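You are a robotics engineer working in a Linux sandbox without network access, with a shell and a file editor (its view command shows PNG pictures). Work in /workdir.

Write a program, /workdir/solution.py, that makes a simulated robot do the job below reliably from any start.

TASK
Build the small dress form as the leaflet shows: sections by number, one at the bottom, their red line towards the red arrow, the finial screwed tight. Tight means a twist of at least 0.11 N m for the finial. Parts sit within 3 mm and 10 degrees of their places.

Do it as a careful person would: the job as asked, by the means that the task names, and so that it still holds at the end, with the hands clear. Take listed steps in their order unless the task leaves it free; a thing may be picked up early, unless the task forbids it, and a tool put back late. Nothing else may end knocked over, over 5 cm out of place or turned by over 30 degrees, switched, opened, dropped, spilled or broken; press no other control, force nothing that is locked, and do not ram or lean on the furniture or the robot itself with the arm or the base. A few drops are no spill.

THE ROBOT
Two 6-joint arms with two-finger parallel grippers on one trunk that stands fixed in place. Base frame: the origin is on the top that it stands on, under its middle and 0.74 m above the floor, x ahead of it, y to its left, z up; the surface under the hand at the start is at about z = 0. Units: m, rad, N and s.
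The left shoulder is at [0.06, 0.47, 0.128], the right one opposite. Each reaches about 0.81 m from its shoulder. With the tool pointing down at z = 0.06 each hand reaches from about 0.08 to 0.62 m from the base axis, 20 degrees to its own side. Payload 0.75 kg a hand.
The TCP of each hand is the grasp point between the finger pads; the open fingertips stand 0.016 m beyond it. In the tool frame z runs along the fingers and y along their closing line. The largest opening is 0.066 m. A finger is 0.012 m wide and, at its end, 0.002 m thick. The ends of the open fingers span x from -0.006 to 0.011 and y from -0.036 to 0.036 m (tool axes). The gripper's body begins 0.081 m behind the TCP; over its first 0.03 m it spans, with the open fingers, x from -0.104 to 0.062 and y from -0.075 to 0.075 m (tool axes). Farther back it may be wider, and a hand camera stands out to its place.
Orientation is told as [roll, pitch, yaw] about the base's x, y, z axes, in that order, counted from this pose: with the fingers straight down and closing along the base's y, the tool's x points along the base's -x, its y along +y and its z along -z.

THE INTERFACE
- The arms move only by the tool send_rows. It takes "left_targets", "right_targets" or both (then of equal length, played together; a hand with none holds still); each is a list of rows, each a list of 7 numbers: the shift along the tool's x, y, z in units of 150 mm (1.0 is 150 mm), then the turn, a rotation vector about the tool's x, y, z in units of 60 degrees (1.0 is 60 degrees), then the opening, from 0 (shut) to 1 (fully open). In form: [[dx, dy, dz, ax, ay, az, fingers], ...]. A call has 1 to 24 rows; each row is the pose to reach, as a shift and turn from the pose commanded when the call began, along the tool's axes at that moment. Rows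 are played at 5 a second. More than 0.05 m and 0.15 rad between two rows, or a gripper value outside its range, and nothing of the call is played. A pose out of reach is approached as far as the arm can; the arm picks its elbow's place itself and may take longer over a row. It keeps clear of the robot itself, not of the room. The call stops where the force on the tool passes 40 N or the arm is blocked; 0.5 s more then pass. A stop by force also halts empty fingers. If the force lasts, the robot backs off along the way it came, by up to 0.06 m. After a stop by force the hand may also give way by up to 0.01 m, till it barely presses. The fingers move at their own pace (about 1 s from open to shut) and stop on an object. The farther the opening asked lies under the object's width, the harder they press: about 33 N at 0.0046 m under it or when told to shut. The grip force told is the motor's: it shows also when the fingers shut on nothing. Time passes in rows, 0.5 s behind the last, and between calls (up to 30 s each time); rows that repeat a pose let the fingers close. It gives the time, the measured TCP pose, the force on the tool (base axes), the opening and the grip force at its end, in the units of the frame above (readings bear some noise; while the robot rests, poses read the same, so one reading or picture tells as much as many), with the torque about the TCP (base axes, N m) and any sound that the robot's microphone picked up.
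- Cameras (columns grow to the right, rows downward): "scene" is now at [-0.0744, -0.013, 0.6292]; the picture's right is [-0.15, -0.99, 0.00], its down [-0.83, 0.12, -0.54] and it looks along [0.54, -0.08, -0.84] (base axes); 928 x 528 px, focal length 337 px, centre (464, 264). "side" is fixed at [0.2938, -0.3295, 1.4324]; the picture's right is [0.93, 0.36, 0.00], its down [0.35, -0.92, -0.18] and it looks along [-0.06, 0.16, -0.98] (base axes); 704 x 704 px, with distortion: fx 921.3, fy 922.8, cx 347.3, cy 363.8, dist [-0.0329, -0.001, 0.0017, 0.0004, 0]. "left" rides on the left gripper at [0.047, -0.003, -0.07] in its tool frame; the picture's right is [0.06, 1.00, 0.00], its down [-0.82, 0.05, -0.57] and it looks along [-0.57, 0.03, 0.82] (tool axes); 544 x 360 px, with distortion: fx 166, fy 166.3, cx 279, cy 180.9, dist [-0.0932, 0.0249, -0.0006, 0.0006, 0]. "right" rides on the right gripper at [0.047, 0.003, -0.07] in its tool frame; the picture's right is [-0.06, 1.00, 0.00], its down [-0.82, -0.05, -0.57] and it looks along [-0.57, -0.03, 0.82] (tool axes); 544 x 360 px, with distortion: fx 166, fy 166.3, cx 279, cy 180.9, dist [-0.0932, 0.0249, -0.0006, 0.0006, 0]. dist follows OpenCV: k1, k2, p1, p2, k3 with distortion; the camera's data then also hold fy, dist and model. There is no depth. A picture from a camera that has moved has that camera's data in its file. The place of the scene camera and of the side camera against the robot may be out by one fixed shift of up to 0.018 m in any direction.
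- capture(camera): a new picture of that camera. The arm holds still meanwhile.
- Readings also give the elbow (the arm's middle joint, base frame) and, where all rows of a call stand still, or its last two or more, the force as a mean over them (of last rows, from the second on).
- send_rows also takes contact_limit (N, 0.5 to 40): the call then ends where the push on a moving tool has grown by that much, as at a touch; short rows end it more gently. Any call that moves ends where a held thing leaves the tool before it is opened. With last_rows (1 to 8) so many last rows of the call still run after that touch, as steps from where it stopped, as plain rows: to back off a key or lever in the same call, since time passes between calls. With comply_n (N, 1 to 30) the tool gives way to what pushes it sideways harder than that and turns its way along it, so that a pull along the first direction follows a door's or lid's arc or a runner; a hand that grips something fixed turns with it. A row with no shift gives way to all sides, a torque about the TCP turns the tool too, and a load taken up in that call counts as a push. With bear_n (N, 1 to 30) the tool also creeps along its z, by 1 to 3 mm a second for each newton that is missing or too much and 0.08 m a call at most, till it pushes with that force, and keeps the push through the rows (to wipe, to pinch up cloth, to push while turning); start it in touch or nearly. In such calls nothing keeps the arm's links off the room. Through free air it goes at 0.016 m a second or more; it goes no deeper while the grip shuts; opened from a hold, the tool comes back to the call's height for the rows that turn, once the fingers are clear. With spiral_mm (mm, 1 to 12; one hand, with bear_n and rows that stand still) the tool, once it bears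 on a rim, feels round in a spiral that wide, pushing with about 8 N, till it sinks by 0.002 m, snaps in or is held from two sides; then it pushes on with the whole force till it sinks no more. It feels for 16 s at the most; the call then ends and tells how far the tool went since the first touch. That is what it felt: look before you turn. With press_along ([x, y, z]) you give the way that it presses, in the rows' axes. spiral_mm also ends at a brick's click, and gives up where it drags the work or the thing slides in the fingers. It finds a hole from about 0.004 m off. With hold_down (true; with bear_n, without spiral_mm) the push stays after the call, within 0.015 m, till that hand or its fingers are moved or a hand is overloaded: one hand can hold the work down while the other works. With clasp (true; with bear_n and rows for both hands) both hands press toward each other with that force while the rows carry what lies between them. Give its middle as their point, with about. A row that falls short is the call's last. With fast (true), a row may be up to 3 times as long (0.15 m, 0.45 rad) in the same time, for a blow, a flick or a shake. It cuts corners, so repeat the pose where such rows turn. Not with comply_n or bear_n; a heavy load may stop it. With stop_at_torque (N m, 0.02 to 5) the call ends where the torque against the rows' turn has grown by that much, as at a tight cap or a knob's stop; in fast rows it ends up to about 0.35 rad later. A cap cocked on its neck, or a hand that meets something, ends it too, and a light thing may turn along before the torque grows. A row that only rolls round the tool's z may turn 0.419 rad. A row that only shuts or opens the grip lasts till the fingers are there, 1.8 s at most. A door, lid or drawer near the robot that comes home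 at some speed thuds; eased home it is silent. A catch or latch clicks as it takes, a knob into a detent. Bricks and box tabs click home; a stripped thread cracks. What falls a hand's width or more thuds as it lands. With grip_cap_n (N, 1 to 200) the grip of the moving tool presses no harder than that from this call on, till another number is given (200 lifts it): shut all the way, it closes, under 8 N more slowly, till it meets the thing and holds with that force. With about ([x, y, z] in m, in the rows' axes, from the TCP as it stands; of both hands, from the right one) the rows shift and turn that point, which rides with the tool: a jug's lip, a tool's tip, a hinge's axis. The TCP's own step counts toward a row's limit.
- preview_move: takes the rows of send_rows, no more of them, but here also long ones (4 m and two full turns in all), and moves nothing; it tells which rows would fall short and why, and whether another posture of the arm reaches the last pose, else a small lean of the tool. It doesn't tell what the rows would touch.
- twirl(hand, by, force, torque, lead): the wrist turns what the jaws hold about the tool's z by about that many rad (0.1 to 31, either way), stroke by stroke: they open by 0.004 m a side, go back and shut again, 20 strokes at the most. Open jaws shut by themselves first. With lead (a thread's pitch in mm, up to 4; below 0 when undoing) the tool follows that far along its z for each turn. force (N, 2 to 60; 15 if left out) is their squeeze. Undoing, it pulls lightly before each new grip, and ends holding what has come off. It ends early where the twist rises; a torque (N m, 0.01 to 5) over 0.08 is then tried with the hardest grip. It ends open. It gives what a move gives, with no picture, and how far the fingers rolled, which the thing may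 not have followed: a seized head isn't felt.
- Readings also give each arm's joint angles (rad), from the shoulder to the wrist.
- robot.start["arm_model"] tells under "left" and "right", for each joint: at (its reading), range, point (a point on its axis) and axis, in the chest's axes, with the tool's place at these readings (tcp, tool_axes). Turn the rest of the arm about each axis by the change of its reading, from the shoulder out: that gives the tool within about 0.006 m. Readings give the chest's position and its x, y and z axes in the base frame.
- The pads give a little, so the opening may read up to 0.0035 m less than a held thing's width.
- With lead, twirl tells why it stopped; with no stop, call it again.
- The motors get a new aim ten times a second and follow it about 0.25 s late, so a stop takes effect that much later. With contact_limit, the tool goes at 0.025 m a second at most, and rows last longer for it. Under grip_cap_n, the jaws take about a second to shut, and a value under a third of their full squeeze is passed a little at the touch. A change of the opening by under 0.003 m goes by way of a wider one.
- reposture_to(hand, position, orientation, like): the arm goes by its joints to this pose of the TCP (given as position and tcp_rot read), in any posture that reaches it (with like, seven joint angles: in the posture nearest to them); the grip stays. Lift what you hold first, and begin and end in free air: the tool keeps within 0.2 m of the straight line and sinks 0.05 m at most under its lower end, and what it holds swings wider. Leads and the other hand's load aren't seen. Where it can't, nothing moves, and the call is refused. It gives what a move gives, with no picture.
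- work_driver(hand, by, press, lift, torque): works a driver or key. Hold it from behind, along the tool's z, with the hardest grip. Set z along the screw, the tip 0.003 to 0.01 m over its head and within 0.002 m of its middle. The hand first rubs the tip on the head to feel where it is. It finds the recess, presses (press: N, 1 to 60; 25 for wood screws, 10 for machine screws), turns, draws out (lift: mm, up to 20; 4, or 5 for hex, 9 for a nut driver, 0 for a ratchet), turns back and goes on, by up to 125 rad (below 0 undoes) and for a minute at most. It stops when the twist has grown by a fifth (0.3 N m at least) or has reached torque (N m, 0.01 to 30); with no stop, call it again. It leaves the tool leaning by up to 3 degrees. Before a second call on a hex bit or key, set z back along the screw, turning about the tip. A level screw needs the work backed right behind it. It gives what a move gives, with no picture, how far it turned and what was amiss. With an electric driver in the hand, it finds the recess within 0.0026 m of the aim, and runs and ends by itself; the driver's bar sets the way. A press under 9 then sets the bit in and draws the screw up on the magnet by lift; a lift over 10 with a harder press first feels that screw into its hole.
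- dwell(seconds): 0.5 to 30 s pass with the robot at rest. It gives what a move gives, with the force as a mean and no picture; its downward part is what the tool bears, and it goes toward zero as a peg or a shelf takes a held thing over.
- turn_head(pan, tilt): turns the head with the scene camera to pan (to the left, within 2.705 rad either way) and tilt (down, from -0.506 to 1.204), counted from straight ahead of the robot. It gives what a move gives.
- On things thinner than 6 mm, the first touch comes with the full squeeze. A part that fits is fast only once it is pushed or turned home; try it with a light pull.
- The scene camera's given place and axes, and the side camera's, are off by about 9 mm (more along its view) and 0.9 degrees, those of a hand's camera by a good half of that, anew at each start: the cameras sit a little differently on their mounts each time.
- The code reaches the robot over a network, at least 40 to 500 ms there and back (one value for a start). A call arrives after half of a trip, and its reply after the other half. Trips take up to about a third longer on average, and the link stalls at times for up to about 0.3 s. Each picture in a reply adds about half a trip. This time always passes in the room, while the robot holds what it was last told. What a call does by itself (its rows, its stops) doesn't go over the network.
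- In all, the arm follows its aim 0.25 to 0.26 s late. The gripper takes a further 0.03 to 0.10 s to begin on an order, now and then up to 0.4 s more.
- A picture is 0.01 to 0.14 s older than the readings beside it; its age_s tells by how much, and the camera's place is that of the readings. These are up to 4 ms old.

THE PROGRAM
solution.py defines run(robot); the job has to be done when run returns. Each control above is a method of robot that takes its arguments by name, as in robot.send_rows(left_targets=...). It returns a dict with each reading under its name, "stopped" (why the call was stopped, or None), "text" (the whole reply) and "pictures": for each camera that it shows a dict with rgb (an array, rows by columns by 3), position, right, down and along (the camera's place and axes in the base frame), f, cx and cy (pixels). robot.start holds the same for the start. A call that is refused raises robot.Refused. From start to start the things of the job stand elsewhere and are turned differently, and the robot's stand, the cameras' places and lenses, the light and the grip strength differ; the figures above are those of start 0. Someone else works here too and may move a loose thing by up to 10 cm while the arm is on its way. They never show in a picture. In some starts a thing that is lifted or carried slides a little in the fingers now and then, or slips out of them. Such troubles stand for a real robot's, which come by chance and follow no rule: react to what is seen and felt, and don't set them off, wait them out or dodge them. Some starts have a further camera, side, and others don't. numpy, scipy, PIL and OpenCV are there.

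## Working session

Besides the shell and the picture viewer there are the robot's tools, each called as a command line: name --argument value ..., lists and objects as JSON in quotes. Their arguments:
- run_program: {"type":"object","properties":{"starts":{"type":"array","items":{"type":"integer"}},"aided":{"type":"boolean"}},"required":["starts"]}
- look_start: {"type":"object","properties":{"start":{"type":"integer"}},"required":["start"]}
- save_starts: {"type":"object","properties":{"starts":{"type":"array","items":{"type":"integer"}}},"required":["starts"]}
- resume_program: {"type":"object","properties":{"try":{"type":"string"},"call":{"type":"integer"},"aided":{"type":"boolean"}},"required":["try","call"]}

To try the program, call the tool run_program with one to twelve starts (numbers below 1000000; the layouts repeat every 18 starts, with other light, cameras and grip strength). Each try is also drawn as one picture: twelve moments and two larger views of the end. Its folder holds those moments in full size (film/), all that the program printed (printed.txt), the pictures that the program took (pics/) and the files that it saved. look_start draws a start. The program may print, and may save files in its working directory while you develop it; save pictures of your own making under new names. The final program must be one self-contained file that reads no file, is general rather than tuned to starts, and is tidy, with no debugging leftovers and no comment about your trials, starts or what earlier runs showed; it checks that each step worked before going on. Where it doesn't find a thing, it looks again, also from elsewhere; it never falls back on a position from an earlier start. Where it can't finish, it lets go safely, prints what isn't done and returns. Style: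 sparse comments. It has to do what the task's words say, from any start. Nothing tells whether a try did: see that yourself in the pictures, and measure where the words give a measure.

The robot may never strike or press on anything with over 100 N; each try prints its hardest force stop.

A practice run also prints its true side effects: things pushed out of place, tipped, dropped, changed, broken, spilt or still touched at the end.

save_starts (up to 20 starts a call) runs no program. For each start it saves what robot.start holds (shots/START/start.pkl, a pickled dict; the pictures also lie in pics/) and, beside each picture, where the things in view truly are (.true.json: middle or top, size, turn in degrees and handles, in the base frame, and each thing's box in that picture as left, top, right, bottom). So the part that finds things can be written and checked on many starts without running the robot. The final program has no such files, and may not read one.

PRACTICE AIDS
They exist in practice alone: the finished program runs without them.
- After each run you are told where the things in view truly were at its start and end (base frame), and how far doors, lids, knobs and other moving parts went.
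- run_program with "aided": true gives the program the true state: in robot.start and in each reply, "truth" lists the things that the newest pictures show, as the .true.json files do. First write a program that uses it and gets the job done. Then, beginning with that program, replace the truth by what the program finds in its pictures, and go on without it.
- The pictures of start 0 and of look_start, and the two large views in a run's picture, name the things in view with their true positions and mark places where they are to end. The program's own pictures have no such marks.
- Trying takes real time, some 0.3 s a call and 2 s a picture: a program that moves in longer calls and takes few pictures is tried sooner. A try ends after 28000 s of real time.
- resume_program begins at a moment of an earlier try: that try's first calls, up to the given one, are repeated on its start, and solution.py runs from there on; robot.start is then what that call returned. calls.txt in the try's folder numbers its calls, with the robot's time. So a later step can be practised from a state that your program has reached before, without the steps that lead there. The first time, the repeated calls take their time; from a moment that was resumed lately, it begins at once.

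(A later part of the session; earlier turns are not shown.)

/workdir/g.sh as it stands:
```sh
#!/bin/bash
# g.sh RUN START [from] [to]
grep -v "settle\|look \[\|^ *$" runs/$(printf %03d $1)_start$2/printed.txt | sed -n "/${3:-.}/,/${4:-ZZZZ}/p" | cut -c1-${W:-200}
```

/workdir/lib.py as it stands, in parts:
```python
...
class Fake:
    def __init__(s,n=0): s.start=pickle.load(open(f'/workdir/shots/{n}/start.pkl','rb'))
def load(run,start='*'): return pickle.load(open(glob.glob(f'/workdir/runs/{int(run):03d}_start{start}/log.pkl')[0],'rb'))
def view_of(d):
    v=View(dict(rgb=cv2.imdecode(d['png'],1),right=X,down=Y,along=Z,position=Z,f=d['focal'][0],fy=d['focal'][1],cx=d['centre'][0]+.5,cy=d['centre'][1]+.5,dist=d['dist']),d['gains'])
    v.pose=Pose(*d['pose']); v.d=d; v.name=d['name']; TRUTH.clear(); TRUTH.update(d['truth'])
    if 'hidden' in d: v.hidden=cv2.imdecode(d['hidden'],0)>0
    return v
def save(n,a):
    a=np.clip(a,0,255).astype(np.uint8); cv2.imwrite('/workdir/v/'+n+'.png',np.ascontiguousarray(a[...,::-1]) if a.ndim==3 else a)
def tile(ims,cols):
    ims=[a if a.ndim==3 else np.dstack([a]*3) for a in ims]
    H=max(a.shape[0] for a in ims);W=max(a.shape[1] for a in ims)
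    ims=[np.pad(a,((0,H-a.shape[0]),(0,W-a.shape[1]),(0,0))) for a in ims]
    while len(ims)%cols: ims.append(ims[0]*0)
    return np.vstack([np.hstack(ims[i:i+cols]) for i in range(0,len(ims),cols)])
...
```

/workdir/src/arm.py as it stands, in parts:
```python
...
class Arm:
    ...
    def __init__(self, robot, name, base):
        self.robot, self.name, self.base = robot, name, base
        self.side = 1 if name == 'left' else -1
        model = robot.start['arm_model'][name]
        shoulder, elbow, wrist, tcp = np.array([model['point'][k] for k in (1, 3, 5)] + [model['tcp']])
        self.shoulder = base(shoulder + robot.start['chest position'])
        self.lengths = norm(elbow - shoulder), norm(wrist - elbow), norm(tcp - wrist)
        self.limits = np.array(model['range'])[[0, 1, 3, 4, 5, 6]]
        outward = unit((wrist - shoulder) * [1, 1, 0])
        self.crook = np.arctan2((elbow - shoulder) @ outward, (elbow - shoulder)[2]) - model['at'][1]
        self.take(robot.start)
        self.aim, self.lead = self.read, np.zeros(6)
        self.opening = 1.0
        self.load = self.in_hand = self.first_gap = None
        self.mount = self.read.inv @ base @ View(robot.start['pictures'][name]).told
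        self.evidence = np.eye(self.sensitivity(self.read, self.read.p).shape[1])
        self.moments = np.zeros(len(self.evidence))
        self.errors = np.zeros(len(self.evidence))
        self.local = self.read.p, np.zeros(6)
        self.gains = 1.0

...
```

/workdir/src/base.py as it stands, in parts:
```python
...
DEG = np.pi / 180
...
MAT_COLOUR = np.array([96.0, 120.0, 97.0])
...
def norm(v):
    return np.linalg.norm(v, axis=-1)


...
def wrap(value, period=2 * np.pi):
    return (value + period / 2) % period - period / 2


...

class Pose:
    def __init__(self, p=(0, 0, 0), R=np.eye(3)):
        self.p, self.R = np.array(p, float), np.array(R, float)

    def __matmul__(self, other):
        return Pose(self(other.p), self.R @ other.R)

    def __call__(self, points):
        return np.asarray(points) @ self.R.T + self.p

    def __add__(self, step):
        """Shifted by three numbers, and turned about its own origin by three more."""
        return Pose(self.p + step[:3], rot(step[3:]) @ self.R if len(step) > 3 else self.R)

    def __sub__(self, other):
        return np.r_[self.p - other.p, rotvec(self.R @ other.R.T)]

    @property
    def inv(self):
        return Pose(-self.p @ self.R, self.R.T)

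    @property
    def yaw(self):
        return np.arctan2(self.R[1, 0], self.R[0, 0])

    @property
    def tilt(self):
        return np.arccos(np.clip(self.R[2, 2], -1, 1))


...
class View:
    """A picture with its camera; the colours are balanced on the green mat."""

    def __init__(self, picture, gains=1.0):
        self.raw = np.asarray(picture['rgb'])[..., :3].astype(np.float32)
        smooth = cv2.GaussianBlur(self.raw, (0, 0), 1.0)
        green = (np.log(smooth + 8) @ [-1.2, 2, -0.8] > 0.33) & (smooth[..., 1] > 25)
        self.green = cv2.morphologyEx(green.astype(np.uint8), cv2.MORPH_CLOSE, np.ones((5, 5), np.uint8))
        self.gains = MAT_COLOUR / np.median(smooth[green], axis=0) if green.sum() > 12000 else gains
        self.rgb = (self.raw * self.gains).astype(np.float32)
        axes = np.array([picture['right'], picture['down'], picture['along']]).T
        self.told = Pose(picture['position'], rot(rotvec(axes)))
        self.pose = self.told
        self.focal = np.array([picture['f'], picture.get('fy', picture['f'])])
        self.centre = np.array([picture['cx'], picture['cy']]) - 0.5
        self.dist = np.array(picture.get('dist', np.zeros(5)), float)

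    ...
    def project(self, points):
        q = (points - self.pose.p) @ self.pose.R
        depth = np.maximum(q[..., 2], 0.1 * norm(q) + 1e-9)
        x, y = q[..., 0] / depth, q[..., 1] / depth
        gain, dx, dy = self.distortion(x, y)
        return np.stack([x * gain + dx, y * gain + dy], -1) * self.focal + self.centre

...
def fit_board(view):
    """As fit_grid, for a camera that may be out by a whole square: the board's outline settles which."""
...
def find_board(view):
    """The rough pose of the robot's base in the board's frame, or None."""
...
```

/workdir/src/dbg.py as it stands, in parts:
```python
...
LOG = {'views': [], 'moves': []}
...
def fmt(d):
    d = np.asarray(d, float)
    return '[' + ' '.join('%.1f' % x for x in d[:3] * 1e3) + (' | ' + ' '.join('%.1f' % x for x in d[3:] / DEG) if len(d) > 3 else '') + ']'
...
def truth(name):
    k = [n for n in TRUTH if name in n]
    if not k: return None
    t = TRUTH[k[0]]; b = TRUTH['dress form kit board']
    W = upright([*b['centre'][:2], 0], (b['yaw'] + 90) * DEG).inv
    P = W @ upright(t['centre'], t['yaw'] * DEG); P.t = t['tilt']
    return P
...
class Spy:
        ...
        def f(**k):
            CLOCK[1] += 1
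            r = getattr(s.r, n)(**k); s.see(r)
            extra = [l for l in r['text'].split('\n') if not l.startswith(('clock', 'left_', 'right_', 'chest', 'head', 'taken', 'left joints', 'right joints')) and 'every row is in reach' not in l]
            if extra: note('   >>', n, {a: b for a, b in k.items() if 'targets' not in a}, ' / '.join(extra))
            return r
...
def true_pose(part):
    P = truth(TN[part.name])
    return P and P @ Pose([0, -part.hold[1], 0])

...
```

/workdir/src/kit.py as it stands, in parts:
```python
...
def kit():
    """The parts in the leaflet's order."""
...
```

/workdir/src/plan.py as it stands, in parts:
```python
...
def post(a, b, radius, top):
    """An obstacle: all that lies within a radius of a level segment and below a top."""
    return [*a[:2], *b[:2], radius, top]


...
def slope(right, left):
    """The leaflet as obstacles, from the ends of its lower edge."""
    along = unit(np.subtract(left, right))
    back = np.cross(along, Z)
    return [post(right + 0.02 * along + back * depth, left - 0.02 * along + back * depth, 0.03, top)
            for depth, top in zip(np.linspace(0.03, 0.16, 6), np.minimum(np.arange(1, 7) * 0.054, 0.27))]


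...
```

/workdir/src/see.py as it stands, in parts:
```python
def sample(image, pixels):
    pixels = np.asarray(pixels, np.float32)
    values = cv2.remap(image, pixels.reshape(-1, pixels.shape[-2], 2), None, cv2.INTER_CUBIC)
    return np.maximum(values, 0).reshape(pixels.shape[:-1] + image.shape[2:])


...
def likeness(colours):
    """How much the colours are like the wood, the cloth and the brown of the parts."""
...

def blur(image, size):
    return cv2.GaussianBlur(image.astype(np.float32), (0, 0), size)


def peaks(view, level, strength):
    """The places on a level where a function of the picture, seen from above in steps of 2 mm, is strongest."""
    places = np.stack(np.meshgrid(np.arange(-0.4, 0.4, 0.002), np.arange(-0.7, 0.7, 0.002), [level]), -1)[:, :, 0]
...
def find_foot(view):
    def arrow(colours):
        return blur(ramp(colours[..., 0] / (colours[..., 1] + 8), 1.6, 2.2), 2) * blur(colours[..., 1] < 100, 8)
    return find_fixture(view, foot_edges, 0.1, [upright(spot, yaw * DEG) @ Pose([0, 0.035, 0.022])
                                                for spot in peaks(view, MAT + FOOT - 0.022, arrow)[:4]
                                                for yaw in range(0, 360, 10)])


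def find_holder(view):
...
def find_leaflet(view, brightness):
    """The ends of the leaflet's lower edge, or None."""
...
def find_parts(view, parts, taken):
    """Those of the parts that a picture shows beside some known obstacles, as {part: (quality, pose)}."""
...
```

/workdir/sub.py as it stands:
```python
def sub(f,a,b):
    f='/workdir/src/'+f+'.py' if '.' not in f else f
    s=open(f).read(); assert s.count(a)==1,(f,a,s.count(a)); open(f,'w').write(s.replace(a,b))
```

```bash
cd /workdir && W=170 ./g.sh 25 41 "CHECKPOINT section 1" | head -24; python3 - <<'E'
from lib import *
L=load(25,41)
for m in L['moves']:
    if 108<=m['call']<=128: print(m['call'],fmt(m['read'][0]),fmt(m['aim'][0]),m['force'],m['torque'],m['gap'])
print(L['cp'].keys())
E
ls runs/025_start41/film
```

```text
  93   201s v28 CHECKPOINT section 1
  94   201s v28 plan section 1 [151.1 -315.6 18.0] yaw -176.8 tilt 12.1 right lean 0 pick [30.0 -120.0 20.0] yaw -150.3 tilt 0.0
  96   208s v29 inspect section 1 0.57 0.67 <-0.0 0.5 0.2 y-0 t12/11> own <0.1 0.5 -0.3 y0 t11/11>
  99   214s v29 gripped 53.8 [0.4 0.0 -0.2] <-0.0 0.5 0.1 y-0 t12/11>
 101   215s v30 survey section 2 0.45 <255.8 -547.6 -9.0 y-13 t1/0>
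 101   215s v30 strays 85 ['section 7']
 103   221s v30 set down [0.7 0.5 0.9 | 0.1 -0.4 0.2] <-0.3 1.8 -0.1 y-0 t0/1>
 106   224s v30 plan section 1 [30.0 -120.0 20.0] yaw -150.3 tilt 0.0 right lean 56 pick None
 108   230s v31 inspect section 1 0.52 0.52 <0.7 0.3 -0.3 y1 t0/0> own <0.8 0.4 -0.4 y1 t0/0>
 113   240s v31    >> send_rows {} stops so far: 1, the hardest at 43 N / stopped in row 7 (right hand): the force on the tool passed its limit at 43 N (the readings are 
Trying again: the right arm stopped short (stopped in row 7 (right hand): the force on the tool passed its limit at 43 N (the readings are from after the stop); the comma
 113   240s v31 TROUBLE (true [32.0 -123.0 20.0] yaw -150 tilt 0)
 114   242s v31    >> send_rows {} stops so far: 1, the hardest at 43 N
 115   248s v31    >> send_rows {} stops so far: 1, the hardest at 43 N
 116   252s v31    >> send_rows {} stops so far: 1, the hardest at 43 N
 118   256s v32    >> send_rows {} stops so far: 1, the hardest at 43 N
 119   256s v33 PLACED spacer 0.54 [-0.2 0.2 1.3 | 0.0 0.0 0.0] true <-0.3 1.0 -0.0 t0/0> pole (true [-50.0 1.0 143.0] yaw -90 tilt 0)
 119   256s v33 strays 85 ['section 7']
 119   256s v33 CHECKPOINT section 1
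 120   256s v33 plan section 1 [31.7 -121.0 19.7] yaw -149.5 tilt 0.0 right lean 56 pick None
 121   262s v33    >> send_rows {} stops so far: 1, the hardest at 43 N
 122   263s v33    >> send_rows {} stops so far: 1, the hardest at 43 N
 123   263s v34 inspect section 1 0.55 0.59 <0.6 0.5 -0.2 y0 t0/0> own <0.6 0.7 -0.3 y0 t0/0>
 124   265s v34    >> send_rows {} stops so far: 1, the hardest at 43 N
109 [39.0 -108.5 60.9] [39.2 -112.8 55.3] [-0.8  0.2  3.6] [0.01 0.19 0.03] 0.0659
110 [39.9 -109.0 39.3] [39.1 -112.9 27.6] [-5.6 -6.8 19.2] [-0.93  2.09  0.4 ] 0.0659
111 [39.6 -106.3 39.0] [39.2 -112.6 28.0] [-8.1 -9.6 26.3] [-1.38  2.89  0.6 ] 0.0659
112 [40.4 -108.1 39.1] [39.1 -112.5 28.0] [-10.7 -13.7  33.8] [-1.54  3.31  0.68] 0.0659
113 [40.7 -107.7 39.5] [39.4 -112.5 28.0] [-2.1 -0.8  4.2] [-0.32  0.62 -0.04] 0.0659
114 [40.7 -108.6 85.0] [41.1 -106.1 94.9] [-1.2  1.6 -7.5] [-0.02 -0.27 -0.18] 0.0659
115 [-16.9 -469.3 222.9] [-16.2 -467.9 226.4] [ 1.1  0.3 -4.4] [-0.13 -0.3  -0.06] 0.0659
116 [-47.6 -64.9 281.5] [-45.6 -62.5 285.2] [-4.6 -6.6 -3.3] [-0.19  0.05  0.04] 0.0659
118 [-14.2 -465.8 223.9] [-18.8 -469.0 222.9] [ 7.4 -0.6  1.7] [ 0.09 -0.29 -0.06] 0.0659
121 [39.8 -116.2 75.8] [37.6 -112.9 76.2] [0.  1.3 3.6] [ 0.03 -0.17 -0.24] 0.0659
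122 [39.5 -116.3 75.4] [37.6 -112.9 76.2] [-0.2  1.2  3.1] [ 0.03 -0.22 -0.24] 0.0659
124 [39.4 -109.7 59.7] [37.7 -111.5 55.6] [-0.5 -1.1  3.9] [0.03 0.34 0.05] 0.0659
125 [39.8 -106.6 39.1] [37.7 -111.5 27.8] [-2.3 -1.5 12.6] [-0.61  1.41  0.28] 0.0659
126 [40.7 -110.2 39.7] [37.7 -111.1 28.2] [ -7.7 -12.1  24.9] [-1.16  2.58  0.74] 0.0659
127 [40.5 -108.8 39.7] [38.0 -111.7 28.2] [-10.6 -14.6  31.1] [-1.42  2.88  0.47] 0.0659
128 [40.5 -107.7 39.2] [38.0 -111.3 28.2] [-1.4  0.8  4.5] [-0.35  0.7   0.06] 0.0659
dict_keys([32, 63, 93, 119, 134, 146, 161, 176])
00_0s.png
01_21s.png
02_58s.png
03_81s.png
04_102s.png
05_141s.png
06_163s.png
07_215s.png
08_256s.png
09_307s.png
10_406s.png
11_414s.png
```

```bash
cd /workdir && W=150 ./g.sh 25 41 | head -16; cat ev.py; python3 - <<'E'
from lib import *
L=load(25,41)
ims=[]
for k in (3,29):
    v=view_of(L['views'][k]); print(v.name,v.gains); ims.append(cv2.resize(v.rgb[150:350,190:790],None,fx=2,fy=2,interpolation=cv2.INTER_CUBIC))
    if k==3: ims.append(cv2.resize(np.moveaxis(likeness(v.rgb[150:350,190:790]),0,-1)*255,None,fx=2,fy=2))
save('a',tile(ims,1))
E
```

```text
   5     9s v4 socket [-50.2 0.1 43.0] yaw -89.9 tilt 0.0 holder [69.9 160.0 9.0] yaw 0.0 tilt 0.0 leaflet ['[201.2 -174.8 0.0]', '[192.1 250.1 0.0]']
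   5     9s v4 survey finial 0.82 <-0.3 1.1 0.1 t0/0>
   5     9s v4 survey spacer 0.65 <-0.1 0.5 -0.0 t0/0>
   5     9s v4 survey section 3 0.54 <-0.1 0.8 -0.0 y-3 t0/0>
   5     9s v4 survey section 1 0.51 <0.2 0.5 -0.1 y-2 t12/11>
   5     9s v4 survey neck piece 0.61 <-0.3 -0.4 0.1 t0/0>
   5     9s v4 survey section 5 0.49 <-0.9 0.5 -0.0 y3 t0/0>
   5     9s v4 strays 181 ['section 2', 'section 4', 'section 6', 'section 7']
  32    75s v16 CHECKPOINT pole
  33    75s v16 plan pole [69.9 160.0 132.5] yaw 0.0 tilt 0.0 left lean 54 pick None
  39    87s v17 gripped 9.1 [0.0 -1.2 -1.5] <-0.6 0.9 -0.5 t0/1>
  44    92s v19 in hand 0.61 [-0.7 -1.4 -2.5 | 0.5 -0.4 0.0] err <0.7 -0.6 -2.3 t1/1> gap 9.1
  44    92s v19 FOOT MOVED 0.69 [1.9 -0.0 0.0 | 0.0 0.0 1.3] [-48.3 0.0 43.0] yaw -88.6 tilt 0.0 (true [-50.0 0.0 26.0] yaw -90 tilt 0)
  48   109s v19 left probe [2.1 -2.6 -2.2 | -0.7 0.0 0.5] at [-46.0 2.3 107.9] lag [1.8 -3.9 14.4 | -1.3 -0.4 0.3] F [0.3 0.8 8.1] T [ 0.02  0.11 -0.2
  51   110s v21 in hand 0.62 [1.1 -1.8 0.7 | 0.4 0.5 -0.0] err <1.3 -0.9 -1.4 t1/1> gap 9.1
  56   129s v21 left probe [-1.6 -0.1 -9.8 | 0.1 -0.1 -0.3] at [-50.4 5.4 99.5] lag [-2.0 -2.4 6.9 | -0.6 -0.5 -0.6] F [-1.  -0.9  3.3] T [ 0.05 -0.1 
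from lib import *
K=kit()
def err(p,P):
    T=true_pose(p);t=truth(TN[p.name]).t
    return (P.p-T.p)*1e3, wrap(P.yaw-T.yaw)/DEG*bool(p.digit), P.tilt/DEG-t
if __name__=='__main__':
  for d in load(0)['views']:
    if d['name']!='scene' or d['start'] not in list(map(int,sys.argv[1:])): continue
    v=view_of(d);t=time.time();F=find_parts(v,K[1:],[post([-.05,0],[-.05,0],.068,.025),post([.07,.16],[.07,.16],.02,.044)]);o=[]
    for p in K[1:]:
        if p not in F: o.append('MISS');continue
        q,P=F[p];e,y,tl=err(p,P)
        riv=max([f[0] for f in LOG['fits'] if f[3]!=p.name and norm(f[1]-P.p)<.02]+[0]);els=max([f[0] for f in LOG['fits'] if f[3]==p.name and min(norm(f[1]-true_pose(k).p) for k in K[1:])>.03]+[0])
        o.append('%.0f/%.0f/%.0f'%(q*100,riv*100,els*100)+('' if norm(e)<4 and abs(y)<6 and abs(tl)<8 else ' BAD%s %.0f %.0f'%(e.round(),y,tl)))
    print(d['start'],'%.0fs'%(time.time()-t),' '.join(o))
scene [0.69 0.73 0.74]
scene [0.69 0.73 0.74]
```

View /workdir/v/a.png

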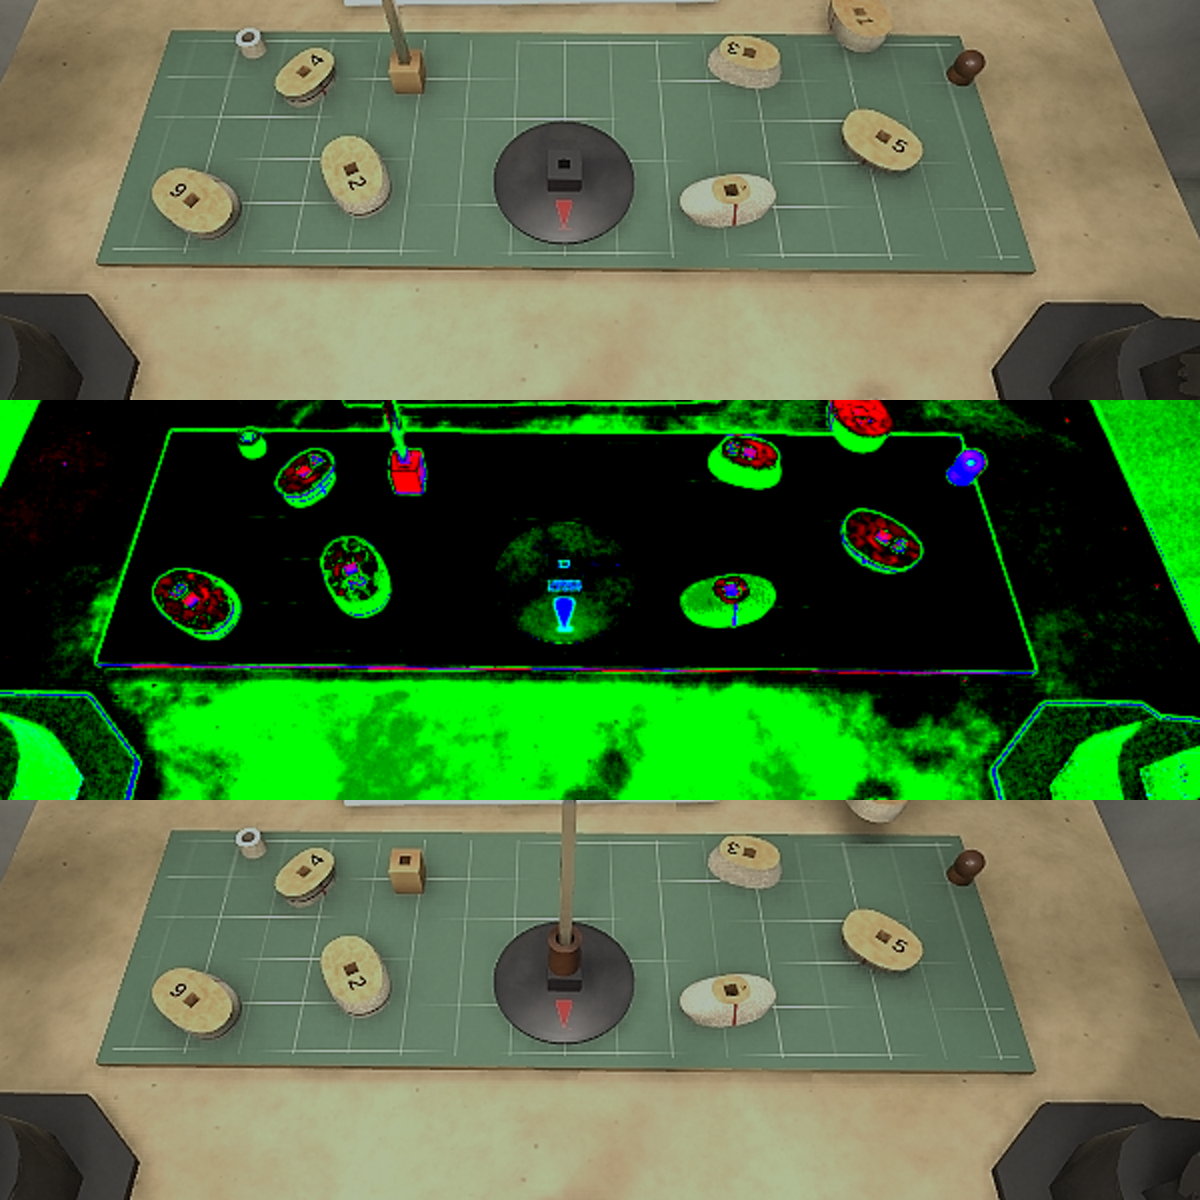

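save_starts --starts '[100,101,102,103,104,105,106,107,108,109,110,111,112,113,114,115,116,117,118,119]'

```text
shots/100: start.pkl, pics/000_scene.true.json, pics/000_right.true.json, pics/000_left.true.json, pics/000_side.true.json
shots/101: start.pkl, pics/000_scene.true.json, pics/000_right.true.json, pics/000_left.true.json, pics/000_side.true.json
shots/102: start.pkl, pics/000_scene.true.json, pics/000_right.true.json, pics/000_left.true.json, pics/000_side.true.json
shots/103: start.pkl, pics/000_scene.true.json, pics/000_right.true.json, pics/000_left.true.json, pics/000_side.true.json
shots/104: start.pkl, pics/000_scene.true.json, pics/000_right.true.json, pics/000_left.true.json, pics/000_side.true.json
shots/105: start.pkl, pics/000_scene.true.json, pics/000_right.true.json, pics/000_left.true.json, pics/000_side.true.json
shots/106: start.pkl, pics/000_scene.true.json, pics/000_right.true.json, pics/000_left.true.json, pics/000_side.true.json
shots/107: start.pkl, pics/000_scene.true.json, pics/000_right.true.json, pics/000_left.true.json, pics/000_side.true.json
shots/108: start.pkl, pics/000_scene.true.json, pics/000_right.true.json, pics/000_left.true.json, pics/000_side.true.json
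shots/109: start.pkl, pics/000_scene.true.json, pics/000_right.true.json, pics/000_left.true.json, pics/000_side.true.json
shots/110: start.pkl, pics/000_scene.true.json, pics/000_right.true.json, pics/000_left.true.json, pics/000_side.true.json
shots/111: start.pkl, pics/000_scene.true.json, pics/000_right.true.json, pics/000_left.true.json, pics/000_side.true.json
shots/112: start.pkl, pics/000_scene.true.json, pics/000_right.true.json, pics/000_left.true.json, pics/000_side.true.json
shots/113: start.pkl, pics/000_scene.true.json, pics/000_right.true.json, pics/000_left.true.json, pics/000_side.true.json
shots/114: start.pkl, pics/000_scene.true.json, pics/000_right.true.json, pics/000_left.true.json, pics/000_side.true.json
shots/115: start.pkl, pics/000_scene.true.json, pics/000_right.true.json, pics/000_left.true.json, pics/000_side.true.json
shots/116: start.pkl, pics/000_scene.true.json, pics/000_right.true.json, pics/000_left.true.json, pics/000_side.true.json
shots/117: start.pkl, pics/000_scene.true.json, pics/000_right.true.json, pics/000_left.true.json, pics/000_side.true.json
shots/118: start.pkl, pics/000_scene.true.json, pics/000_right.true.json, pics/000_left.true.json, pics/000_side.true.json
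shots/119: start.pkl, pics/000_scene.true.json, pics/000_right.true.json, pics/000_left.true.json, pics/000_side.true.json
```

save_starts --starts '[120,121,122,123,124,125,126,127,128,129,130,131,132,133,134,135,136,137,138,139]'

```text
shots/120: start.pkl, pics/000_scene.true.json, pics/000_right.true.json, pics/000_left.true.json, pics/000_side.true.json
shots/121: start.pkl, pics/000_scene.true.json, pics/000_right.true.json, pics/000_left.true.json, pics/000_side.true.json
shots/122: start.pkl, pics/000_scene.true.json, pics/000_right.true.json, pics/000_left.true.json, pics/000_side.true.json
shots/123: start.pkl, pics/000_scene.true.json, pics/000_right.true.json, pics/000_left.true.json, pics/000_side.true.json
shots/124: start.pkl, pics/000_scene.true.json, pics/000_right.true.json, pics/000_left.true.json, pics/000_side.true.json
shots/125: start.pkl, pics/000_scene.true.json, pics/000_right.true.json, pics/000_left.true.json, pics/000_side.true.json
shots/126: start.pkl, pics/000_scene.true.json, pics/000_right.true.json, pics/000_left.true.json, pics/000_side.true.json
shots/127: start.pkl, pics/000_scene.true.json, pics/000_right.true.json, pics/000_left.true.json, pics/000_side.true.json
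shots/128: start.pkl, pics/000_scene.true.json, pics/000_right.true.json, pics/000_left.true.json, pics/000_side.true.json
shots/129: start.pkl, pics/000_scene.true.json, pics/000_right.true.json, pics/000_left.true.json, pics/000_side.true.json
shots/130: start.pkl, pics/000_scene.true.json, pics/000_right.true.json, pics/000_left.true.json, pics/000_side.true.json
shots/131: start.pkl, pics/000_scene.true.json, pics/000_right.true.json, pics/000_left.true.json, pics/000_side.true.json
shots/132: start.pkl, pics/000_scene.true.json, pics/000_right.true.json, pics/000_left.true.json, pics/000_side.true.json
shots/133: start.pkl, pics/000_scene.true.json, pics/000_right.true.json, pics/000_left.true.json, pics/000_side.true.json
shots/134: start.pkl, pics/000_scene.true.json, pics/000_right.true.json, pics/000_left.true.json, pics/000_side.true.json
shots/135: start.pkl, pics/000_scene.true.json, pics/000_right.true.json, pics/000_left.true.json, pics/000_side.true.json
shots/136: start.pkl, pics/000_scene.true.json, pics/000_right.true.json, pics/000_left.true.json, pics/000_side.true.json
shots/137: start.pkl, pics/000_scene.true.json, pics/000_right.true.json, pics/000_left.true.json, pics/000_side.true.json
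shots/138: start.pkl, pics/000_scene.true.json, pics/000_right.true.json, pics/000_left.true.json, pics/000_side.true.json
shots/139: start.pkl, pics/000_scene.true.json, pics/000_right.true.json, pics/000_left.true.json, pics/000_side.true.json
```

```bash
cd /workdir && cat mk.py; df -h . | tail -1
```

```text
from lib import *
from dry import truths
out=[]
for s in range(38):
    f=Fake(s);TRUTH.clear();TRUTH.update(truths(s%18));base=Pose([*-np.array(TRUTH['dress form kit board']['centre'][:2]),0])
    for n in('scene','left','right'):
        v=View(f.start['pictures'][n]);v.pose=base@v.told;r=fit_board(v)
        if not r: print(s,n,'none');continue
        v.pose=r[0];keep_view(n,v,Arm(f,n,base) if n!='scene' else None);LOG['views'][-1]['start']=s
os.makedirs('runs/000_start0',exist_ok=True);pickle.dump(LOG,open('runs/000_start0/log.pkl','wb'))
/dev/vda        252G  5.3G   76G   7% /
```

save_starts --starts '[41,140,141,142,143,144,145,146,147,148,149,150,151,152,153,154,155,156,157,158]'

```text
shots/41: start.pkl, pics/000_scene.true.json, pics/000_right.true.json, pics/000_left.true.json, pics/000_side.true.json
shots/140: start.pkl, pics/000_scene.true.json, pics/000_right.true.json, pics/000_left.true.json, pics/000_side.true.json
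shots/141: start.pkl, pics/000_scene.true.json, pics/000_right.true.json, pics/000_left.true.json, pics/000_side.true.json
shots/142: start.pkl, pics/000_scene.true.json, pics/000_right.true.json, pics/000_left.true.json, pics/000_side.true.json
shots/143: start.pkl, pics/000_scene.true.json, pics/000_right.true.json, pics/000_left.true.json, pics/000_side.true.json
shots/144: start.pkl, pics/000_scene.true.json, pics/000_right.true.json, pics/000_left.true.json, pics/000_side.true.json
shots/145: start.pkl, pics/000_scene.true.json, pics/000_right.true.json, pics/000_left.true.json, pics/000_side.true.json
shots/146: start.pkl, pics/000_scene.true.json, pics/000_right.true.json, pics/000_left.true.json, pics/000_side.true.json
shots/147: start.pkl, pics/000_scene.true.json, pics/000_right.true.json, pics/000_left.true.json, pics/000_side.true.json
shots/148: start.pkl, pics/000_scene.true.json, pics/000_right.true.json, pics/000_left.true.json, pics/000_side.true.json
shots/149: start.pkl, pics/000_scene.true.json, pics/000_right.true.json, pics/000_left.true.json, pics/000_side.true.json
shots/150: start.pkl, pics/000_scene.true.json, pics/000_right.true.json, pics/000_left.true.json, pics/000_side.true.json
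shots/151: start.pkl, pics/000_scene.true.json, pics/000_right.true.json, pics/000_left.true.json, pics/000_side.true.json
shots/152: start.pkl, pics/000_scene.true.json, pics/000_right.true.json, pics/000_left.true.json, pics/000_side.true.json
shots/153: start.pkl, pics/000_scene.true.json, pics/000_right.true.json, pics/000_left.true.json, pics/000_side.true.json
shots/154: start.pkl, pics/000_scene.true.json, pics/000_right.true.json, pics/000_left.true.json, pics/000_side.true.json
shots/155: start.pkl, pics/000_scene.true.json, pics/000_right.true.json, pics/000_left.true.json, pics/000_side.true.json
shots/156: start.pkl, pics/000_scene.true.json, pics/000_right.true.json, pics/000_left.true.json, pics/000_side.true.json
shots/157: start.pkl, pics/000_scene.true.json, pics/000_right.true.json, pics/000_left.true.json, pics/000_side.true.json
shots/158: start.pkl, pics/000_scene.true.json, pics/000_right.true.json, pics/000_left.true.json, pics/000_side.true.json
```

```bash
cd /workdir && cat > t10.py <<'E'
from lib import *
S=sorted(int(d) for d in os.listdir('shots') if d.isdigit())
for cam in ('scene','left','right'):
    rows=[]
    for s in S:
        v=View(Fake(s).start['pictures'][cam])
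        g=np.ones(3)*v.gains
        m=cv2.erode(v.green,np.ones((5,5),np.uint8))>0
        noise=np.median(np.abs(v.raw-blur(v.raw,1.5))[m][:,1])*g[1] if m.any() else 0
        rows.append((g.mean(),s,g,noise))
    rows.sort(key=lambda r:r[0])
    print(cam,'bright',*['%d%s'%(s,g) for _,s,g,n in rows[:8]]); print('  dark',*['%d%s'%(s,g) for _,s,g,n in rows[-5:]])
    print('  noise',*['%d:%.1f'%(s,n) for _,s,g,n in sorted(rows,key=lambda r:-r[3])[:6]], 'median %.1f'%np.median([r[3] for r in rows]))
    print('  cast',*['%d:%.2f'%(s,g[0]/g[2]) for _,s,g,n in sorted(rows,key=lambda r:r[2][0]/r[2][2])[:4]+sorted(rows,key=lambda r:r[2][0]/r[2][2])[-4:]])
E
python3 t10.py
```

```text
scene bright 104[0.64 0.64 0.65] 41[0.75 0.8  0.81] 156[0.96 0.88 0.84] 28[0.87 0.89 0.92] 116[0.88 0.9  0.92] 106[0.87 0.92 0.93] 36[0.99 0.91 0.84] 9[0.88 0.93 0.97]
  dark 139[1.38 1.37 1.43] 3[1.41 1.43 1.45] 105[1.4  1.43 1.5 ] 125[1.4  1.56 1.78] 152[1.78 1.76 1.76]
  noise 26:2.7 117:2.6 19:2.6 122:2.5 132:2.3 112:2.3 median 1.3
  cast 125:0.79 29:0.86 118:0.87 124:0.88 156:1.13 153:1.15 36:1.18 112:1.18
left bright 156[0.7  0.7  0.68] 7[0.7  0.73 0.74] 16[0.7  0.73 0.75] 37[0.69 0.74 0.77] 116[0.74 0.77 0.77] 119[0.76 0.78 0.77] 28[0.76 0.77 0.81] 151[0.82 0.81 0.75]
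  dark 138[1.19 1.21 1.2 ] 125[1.17 1.2  1.27] 21[1.27 1.24 1.24] 123[1.37 1.33 1.27] 105[1.62 1.67 1.81]
  noise 143:2.2 145:2.1 157:2.0 134:1.9 113:1.9 0:1.9 median 1.1
  cast 135:0.80 147:0.87 122:0.88 139:0.89 11:1.13 36:1.15 25:1.15 26:1.19
right bright 29[0.73 0.77 0.85] 16[0.78 0.79 0.78] 7[0.81 0.78 0.78] 150[0.81 0.81 0.79] 153[0.82 0.83 0.8 ] 35[0.86 0.84 0.8 ] 102[0.84 0.84 0.84] 132[0.79 0.84 0.88]
  dark 110[1.3  1.25 1.27] 19[1.31 1.29 1.33] 146[1.28 1.34 1.36] 108[1.33 1.32 1.33] 139[1.44 1.46 1.52]
  noise 108:2.2 5:2.2 130:2.0 123:1.9 0:1.9 157:1.9 median 1.1
  cast 29:0.86 147:0.88 125:0.88 137:0.89 26:1.16 0:1.16 127:1.21 123:1.41
```

```bash
cd /workdir && python3 - <<'E'
from lib import *
P=lambda s,c:View(Fake(s).start['pictures'][c]).raw
a=[P(104,'scene')[100:460,190:734],P(152,'scene')[100:460,190:734],P(156,'left'),P(105,'left'),P(123,'right'),P(125,'scene')[100:460,190:734]]
save('a',tile(a,2))
E
```

```text
(no output)
```

View /workdir/v/a.png

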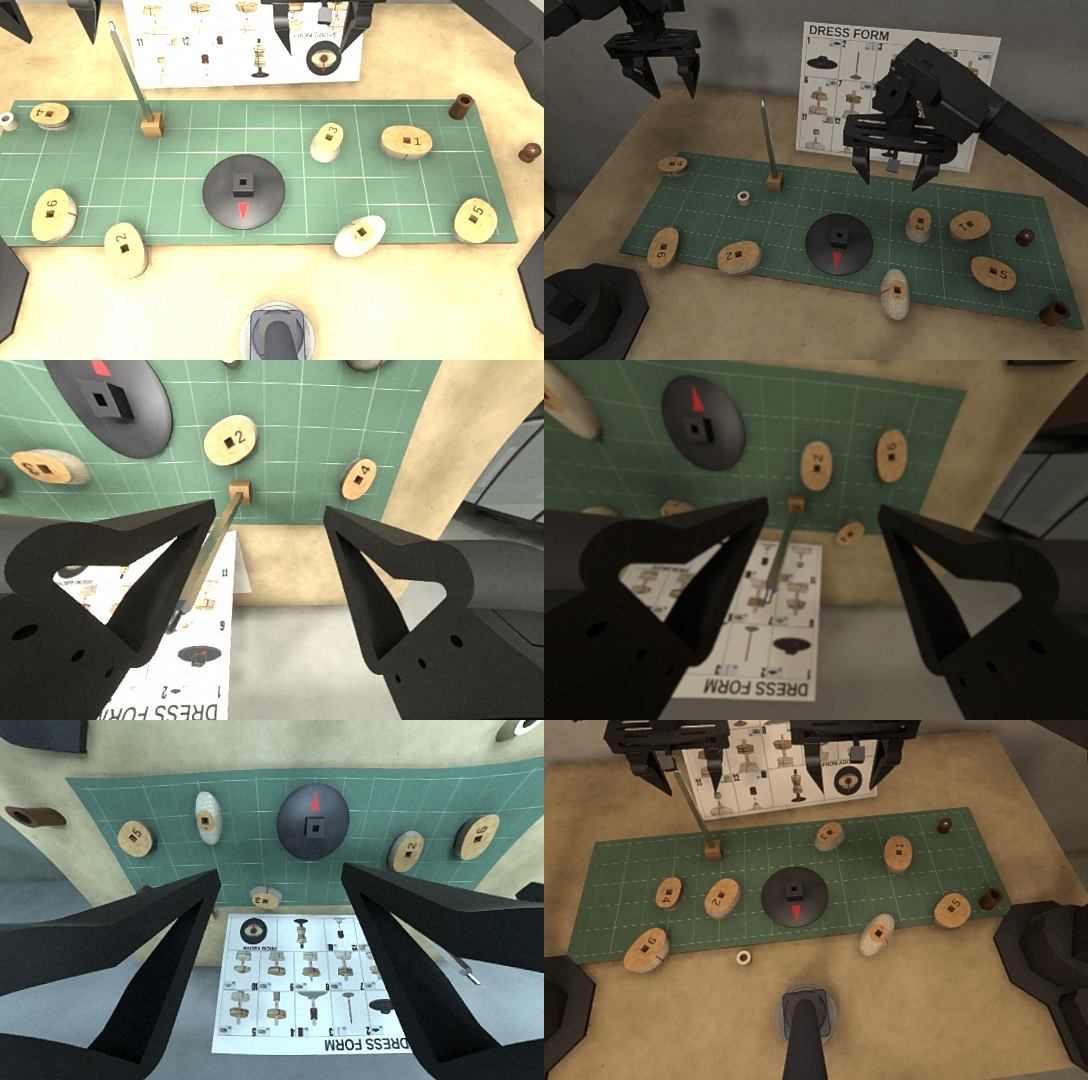

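```bash
cd /workdir && python3 - <<'E'
from lib import *
for s in (6,10,5,15,34,35,19,25,26,30,31,32):
    L=load(22,s); M=L['moves']
    M.sort(key=lambda m:-norm(m['torque']))
    print(s,*['%d:%.1f(z%.0f F%.0f g%.0f)'%(m['call'],norm(m['torque']),m['read'][0][2]*1e3,norm(m['force']),m['gap']*1e3) for m in M[:4]], '| low open', '%.1f'%max(norm(m['torque']) for m in M if m['read'][0][2]<.05), 'maxF %.0f'%max(norm(m['force']) for m in M))
E
```

```text
6 243:0.5(z29 F12 g52) 101:0.5(z32 F8 g54) 337:0.4(z39 F6 g43) 141:0.4(z35 F18 g55) | low open 0.5 maxF 32
10 101:0.6(z28 F14 g54) 159:0.5(z29 F9 g48) 465:0.5(z290 F14 g26) 472:0.5(z290 F15 g26) | low open 0.6 maxF 19
5 91:0.5(z31 F24 g54) 456:0.5(z284 F9 g26) 88:0.5(z28 F12 g54) 126:0.5(z28 F9 g56) | low open 0.5 maxF 24
15 125:0.4(z28 F6 g56) 382:0.4(z285 F9 g25) 418:0.4(z283 F10 g26) 398:0.4(z284 F10 g26) | low open 0.4 maxF 17
34 431:0.5(z286 F12 g25) 46:0.4(z80 F10 g9) 289:0.4(z29 F13 g25) 419:0.4(z278 F11 g25) | low open 0.4 maxF 15
35 312:0.6(z32 F15 g45) 487:0.5(z286 F10 g25) 146:0.5(z31 F13 g56) 491:0.4(z286 F10 g25) | low open 0.6 maxF 16
19 267:0.9(z33 F22 g56) 147:0.7(z32 F15 g55) 527:0.6(z292 F14 g26) 287:0.5(z217 F8 g57) | low open 0.9 maxF 38
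25 489:0.5(z276 F9 g26) 308:0.4(z219 F7 g57) 287:0.4(z30 F12 g57) 429:0.4(z282 F8 g26) | low open 0.4 maxF 17
26 90:0.7(z30 F13 g54) 131:0.5(z30 F9 g55) 480:0.4(z284 F17 g26) 49:0.4(z79 F8 g9) | low open 0.7 maxF 20
30 179:0.5(z31 F17 g41) 269:0.5(z30 F13 g46) 118:0.5(z30 F8 g55) 467:0.4(z286 F11 g26) | low open 0.5 maxF 17
31 87:0.5(z30 F12 g54) 429:0.5(z283 F11 g26) 260:0.5(z30 F13 g46) 367:0.4(z285 F12 g26) | low open 0.5 maxF 20
32 233:0.9(z31 F20 g56) 452:0.5(z287 F13 g26) 46:0.4(z81 F7 g9) 426:0.4(z288 F13 g26) | low open 0.9 maxF 20
```

```bash
cd /workdir && cat > t11.py <<'E'
# detector under other exposures: t11.py mode runs:start ...
from lib import *
def relit(d,gain,cast=(1,1,1),sat=1,noise=0):
    raw=cv2.imdecode(d['png'],1).astype(np.float32)*d['gains']/gain*np.array(cast)
    m=raw.mean(2,keepdims=True); raw=m+(raw-m)*sat+np.random.default_rng(0).normal(0,1,raw.shape)*noise
    e=dict(d,png=cv2.imencode('.png',np.clip(raw+.5,0,255).astype(np.uint8))[1],gains=FIRST)
    return view_of(e)
FIRST=eval(os.environ.get('FIRST','None'))
MODES=dict(n=(1,),b=(.74,),B=(.6,),d=(1.9,(1,1,1),1,1.5),c=(1,(.8,1.03,1.15)),w=(1,(1.15,1,.82)),g=(1,(.95,1.08,.95)),s=(1,(1,1,1),.8),S=(1,(1,1,1),1.25))
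def test(v):
    K=kit(); o=[]
    told=v.pose; v.pose=told+np.array([.008,-.008,.005,.01,-.01,.01]); f=fit_board(v); v.pose=told
    o.append('grid '+('NONE' if f is None else '%.1f'%(norm((f[0]-told)[:3])*1e3)))
    b=find_board(v); o.append('board '+('NONE' if b is None else '%.0f'%(norm(b.p)*1e3)))
    f=find_foot(v); o.append('foot '+('NONE' if f is None else '%.1f'%(norm(f.p-[-.05,0,.043])*1e3)))
    f=find_holder(v); o.append('hold '+('NONE' if f is None else '%.1f(%.0f)'%(norm(f.p-[.07,.16,.009])*1e3,max(LOG['q'])*100)))
    e=leaf(v); T=truth('leaflet'); o.append('leaf '+('NONE' if not e else '%.0f'%(max(norm((e[0]-T([.21,-.0965,0]))[:2]),norm((e[1]-T([-.21,-.0965,0]))[:2]))*1e3)))
    F=find_parts(v,K[1:],[post([-.05,0],[-.05,0],.068,.025),post([.07,.16],[.07,.16],.02,.044),post([.07,.16],[.07,.16],.007,.25),*slope(T([.21,-.0965,0]),T([-.21,-.0965,0]))])
    for p in K[1:]:
        if p not in F: o.append('MISS');continue
        q,P=F[p];T=true_pose(p); e=(P.p-T.p)*1e3; y=wrap(P.yaw-T.yaw)/DEG*bool(p.digit)
        o.append('%.0f'%(q*100)+('' if norm(e)<4 and abs(y)<6 else '!%.0f,%.0f'%(norm(e),y)))
    return ' '.join(o)
def leaf(v):
    try: return find_leaflet(v)
    except TypeError: return find_leaflet(v,185) or find_leaflet(v,170) or find_leaflet(v,155)
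if __name__=='__main__':
  for a in sys.argv[2:]:
    r,s=a.split(':')
    d=[d for d in load(r,s if r!='0' else '*')['views'] if d['name']=='scene' and d.get('start',int(s))==int(s)][r!='0']
    for m in sys.argv[1]:
        print(a,m,test(view_of(dict(d,gains=FIRST)) if m=='o' else relit(d,*MODES[m])),flush=True)
E
export OMP_NUM_THREADS=1 FIRST=1.0; (timeout 550 python3 t11.py nbBdcwgsS 22:6 22:10 > o1 2>&1 &); timeout 550 python3 t11.py nbBdcwgsS 22:32 22:34 > o2 2>&1; sleep 5; cat o1 o2
```

```text
22:6 n grid 0.0 board 1 foot 0.2 hold 0.9(52) leaf 13 71 65 63 63 66 66 59 61 68 72!5,-0
22:6 b grid 0.0 board 1 foot 0.2 hold 1.1(50) leaf 15 71 55 46 48 61 55 47 56 64 72!5,-0
22:6 B grid 0.0 board 1 foot 0.2 hold 1.1(43) leaf NONE 71 MISS MISS MISS MISS MISS MISS MISS 54 72!5,-0
22:6 d grid 0.1 board 1 foot 0.2 hold 0.7(52) leaf 13 71 64 62 63 65 65 58 61 68 71!5,-0
22:6 c grid 0.0 board 30 foot 0.2 hold 0.6(52) leaf 13 70 65 63 63 66 66 59 61 68 72!5,-0
22:6 w grid 0.0 board 0 foot 0.2 hold 0.6(52) leaf 13 71 65 62 62 66 66 59 61 66 72!5,-0
22:6 g grid 0.0 board 54 foot 0.2 hold 0.6(52) leaf 13 71 65 63 63 66 65 59 61 68 72!5,-0
22:6 s grid 1.1 board 2 foot 0.2 hold 0.5(41) leaf 13 70 50 50 51 53 51 49 52 62 71!5,-0
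22:6 S grid 0.0 board 2 foot 0.2 hold 1.6(57) leaf 13 62 65 65 61 66 66 56 62 63 60
22:10 n grid 0.2 board 0 foot 0.3 hold 0.5(54) leaf 11 65 54 66 69 65 68 68 64 75 77
22:10 b grid 0.2 board 2 foot 0.5 hold 0.5(52) leaf 11 65 53 50 55 56 54 55 53 69 77
22:10 B grid 0.2 board 0 foot 0.7 hold 0.2(46) leaf NONE 65 MISS MISS MISS MISS MISS MISS MISS 38!526,0 77
22:10 d grid 0.2 board 1 foot 0.4 hold 0.0(55) leaf 11 65 52 66 69 64 68 68 63 73 77
22:10 c grid 0.2 board 16 foot 0.4 hold 0.3(54) leaf 11 65 54 66 69 65 68 68 64 76 77
22:10 w grid 0.2 board 1 foot 0.5 hold 0.6(55) leaf 15 65 53 65 69 64 68 67 64 61 77
22:10 g grid 0.3 board NONE foot 0.4 hold 0.4(53) leaf 13 65 53 66 68 64 68 68 63 76 76
22:10 s grid 2.8 board 1 foot 0.4 hold 0.6(44) leaf 11 65 47 57 58 55 56 58 56 75 75
22:10 S grid 0.1 board 5 foot 0.5 hold 1.7(60) leaf 15 64 48 66 69 62 68 67 63 67 78
22:32 n grid 0.1 board 1 foot 0.2 hold 0.4(57) leaf 10 78 70 63 67 70 69 71 65 73 84
22:32 b grid 0.1 board 1 foot 0.2 hold 0.3(56) leaf 15 78 65 48 52 62 55 55 56 73 84
22:32 B grid 0.1 board 1 foot 0.2 hold 0.0(50) leaf NONE 78 MISS MISS MISS MISS MISS MISS MISS 66 84
22:32 d grid 0.2 board 1 foot 0.2 hold 0.3(58) leaf 8 78 70 62 67 70 68 70 65 73 81
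22:32 c grid 0.2 board 9 foot 0.2 hold 0.7(57) leaf 10 78 70 64 67 70 69 71 65 73 84
22:32 w grid 0.2 board 1 foot 0.2 hold 0.3(57) leaf 10 78 70 60 66 70 69 69 65 73 84
22:32 g grid 0.4 board 43 foot 0.2 hold 0.3(55) leaf 10 78 70 63 66 69 69 71 65 73 83
22:32 s grid 3.1 board 1 foot 0.1 hold 0.4(45) leaf 10 77 60 53 55 59 57 60 54 71 83
22:32 S grid 0.1 board 0 foot 0.2 hold 0.9(63) leaf 10 78 70 58 67 69 66 68 64 67 64
22:34 n grid 0.0 board 1 foot 0.2 hold 1.4(51) leaf 16 73 55 61 61 57 63 66 60 53!8,0 79
22:34 b grid 0.0 board 1 foot 0.2 hold 1.3(50) leaf 18 73 51 46 47 49 52 54 52 53!8,0 79
22:34 B grid 0.0 board 1 foot NONE hold 1.2(46) leaf NONE 73 MISS MISS MISS MISS MISS MISS MISS 35!536,0 79
22:34 d grid 0.1 board 1 foot 0.0 hold 0.8(51) leaf 16 71 54 61 60 57 63 64 60 52 76
22:34 c grid 0.2 board 0 foot 0.1 hold 1.2(51) leaf 16 73 54 60 59 57 62 65 59 53 79
22:34 w grid 0.0 board 1 foot 0.2 hold 0.9(51) leaf 16 73 55 61 60 57 63 66 60 53!8,0 79
22:34 g grid 0.2 board NONE foot 0.1 hold 0.7(48) leaf 16 72 53 57 56 56 59 63 58 51 78
22:34 s grid 2.0 board 3 foot 0.1 hold 0.3(37) leaf 16 68 44 48 47 47 47 52 MISS 42 78
22:34 S grid 0.1 board 1 foot 0.1 hold 1.2(58) leaf 16 73 53 64 63 52 63 64 60 48!12,-0 68
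```

```bash
cd /workdir && python3 - <<'E'
from sub import sub
sub('base','''    def __init__(self, picture, gains=1.0):
        self.raw = np.asarray(picture['rgb'])[..., :3].astype(np.float32)
        smooth = cv2.GaussianBlur(self.raw, (0, 0), 1.0)
        green = (np.log(smooth + 8) @ [-1.2, 2, -0.8] > 0.33) & (smooth[..., 1] > 25)
        self.green = cv2.morphologyEx(green.astype(np.uint8), cv2.MORPH_CLOSE, np.ones((5, 5), np.uint8))
        self.gains = MAT_COLOUR / np.median(smooth[green], axis=0) if green.sum() > 12000 else gains
        self.rgb = (self.raw * self.gains).astype(np.float32)
''','''    def __init__(self, picture, gains=None):
        self.raw = np.asarray(picture['rgb'])[..., :3].astype(np.float32)
        smooth = blur(self.raw, 1)
        lit = (smooth[..., 1] > 25) & (smooth.max(2) < 245)
        greenness = lambda balance: lit * (np.log(smooth * balance + 8) @ [-1.2, 2, -0.8])
        if gains is None:
            gains = MAT_COLOUR / np.median(smooth[greenness(1) >= np.percentile(greenness(1), 94)], axis=0)
        for _ in range(2):
            green = greenness(gains) > 0.3
            if green.sum() > 12000:
                gains = MAT_COLOUR / np.median(smooth[green], axis=0)
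        self.green = cv2.morphologyEx(green.astype(np.uint8), cv2.MORPH_CLOSE, np.ones((5, 5), np.uint8))
        self.gains, self.rgb = gains, (self.raw * gains).astype(np.float32)
''')
sub('see','''def blur(image, size):
    return cv2.GaussianBlur(image.astype(np.float32), (0, 0), size)


''','')
sub('base','''class Pose:
''','''def blur(image, size):
    return cv2.GaussianBlur(image.astype(np.float32), (0, 0), size)


class Pose:
''')
sub('arm','self.gains = 1.0','self.gains = None')
sub('mk.py','for s in range(38):',"for s in sorted(int(d) for d in os.listdir('shots') if d.isdigit()):")
E
export OMP_NUM_THREADS=1; time python3 mk.py; cat > t12.py <<'E'
from lib import *
rows=[]
for d in load(0)['views']:
    v=view_of(d); c=[]
    for n in 'thigh hip belly waist rib bust'.split():
        T=truth(n)
        if T.t>2: continue
        u=v.project(T(np.array([[-.017,y,.011] for y in (-.006,0,.006)]))); x=sample(blur(v.rgb,1),u); x=x[(x[:,0]>110)&((x/v.gains).max(1)<245)&(x[:,0]>1.3*x[:,2])]; c+=list(x)
    if len(c)>=3:
        r,g,b=np.log(np.median(c,0)+8); rows.append((r-b,r-g,g-b,np.median(c,0)[0],d['start'],d['name']))
for k,n in enumerate(('warm','rg','gb','red')):
    rows.sort(key=lambda r:r[k]); print(n,len(rows),*['%.2f:%d%s'%(r[k],r[4],r[5][0]) for r in rows[:6]+[rows[len(rows)//2]]+rows[-6:]])
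E
python3 t12.py
```

```text
warm 282 0.47:41l 0.50:114r 0.54:16r 0.56:20l 0.59:35l 0.60:116r 0.64:120r 0.68:139r 0.68:31s 0.68:112s 0.68:11s 0.68:36l 0.69:152s
rg 282 0.14:41l 0.18:16r 0.19:114r 0.20:20l 0.21:28l 0.21:116r 0.24:156s 0.26:152r 0.26:117s 0.26:117l 0.26:36l 0.27:112s 0.27:152s
gb 282 0.31:114r 0.34:41l 0.36:20l 0.37:16r 0.37:35l 0.38:7r 0.41:146l 0.42:108r 0.42:105l 0.42:3r 0.42:3s 0.42:31s 0.42:105s
red 282 157.54:9l 158.01:16l 159.53:132r 168.97:153r 169.40:140r 169.47:9s 202.71:33l 223.65:21s 224.06:100r 224.65:107r 226.75:107s 226.93:125s 234.58:143s
real	0m53.855s
user	0m50.962s
sys	0m1.681s
```

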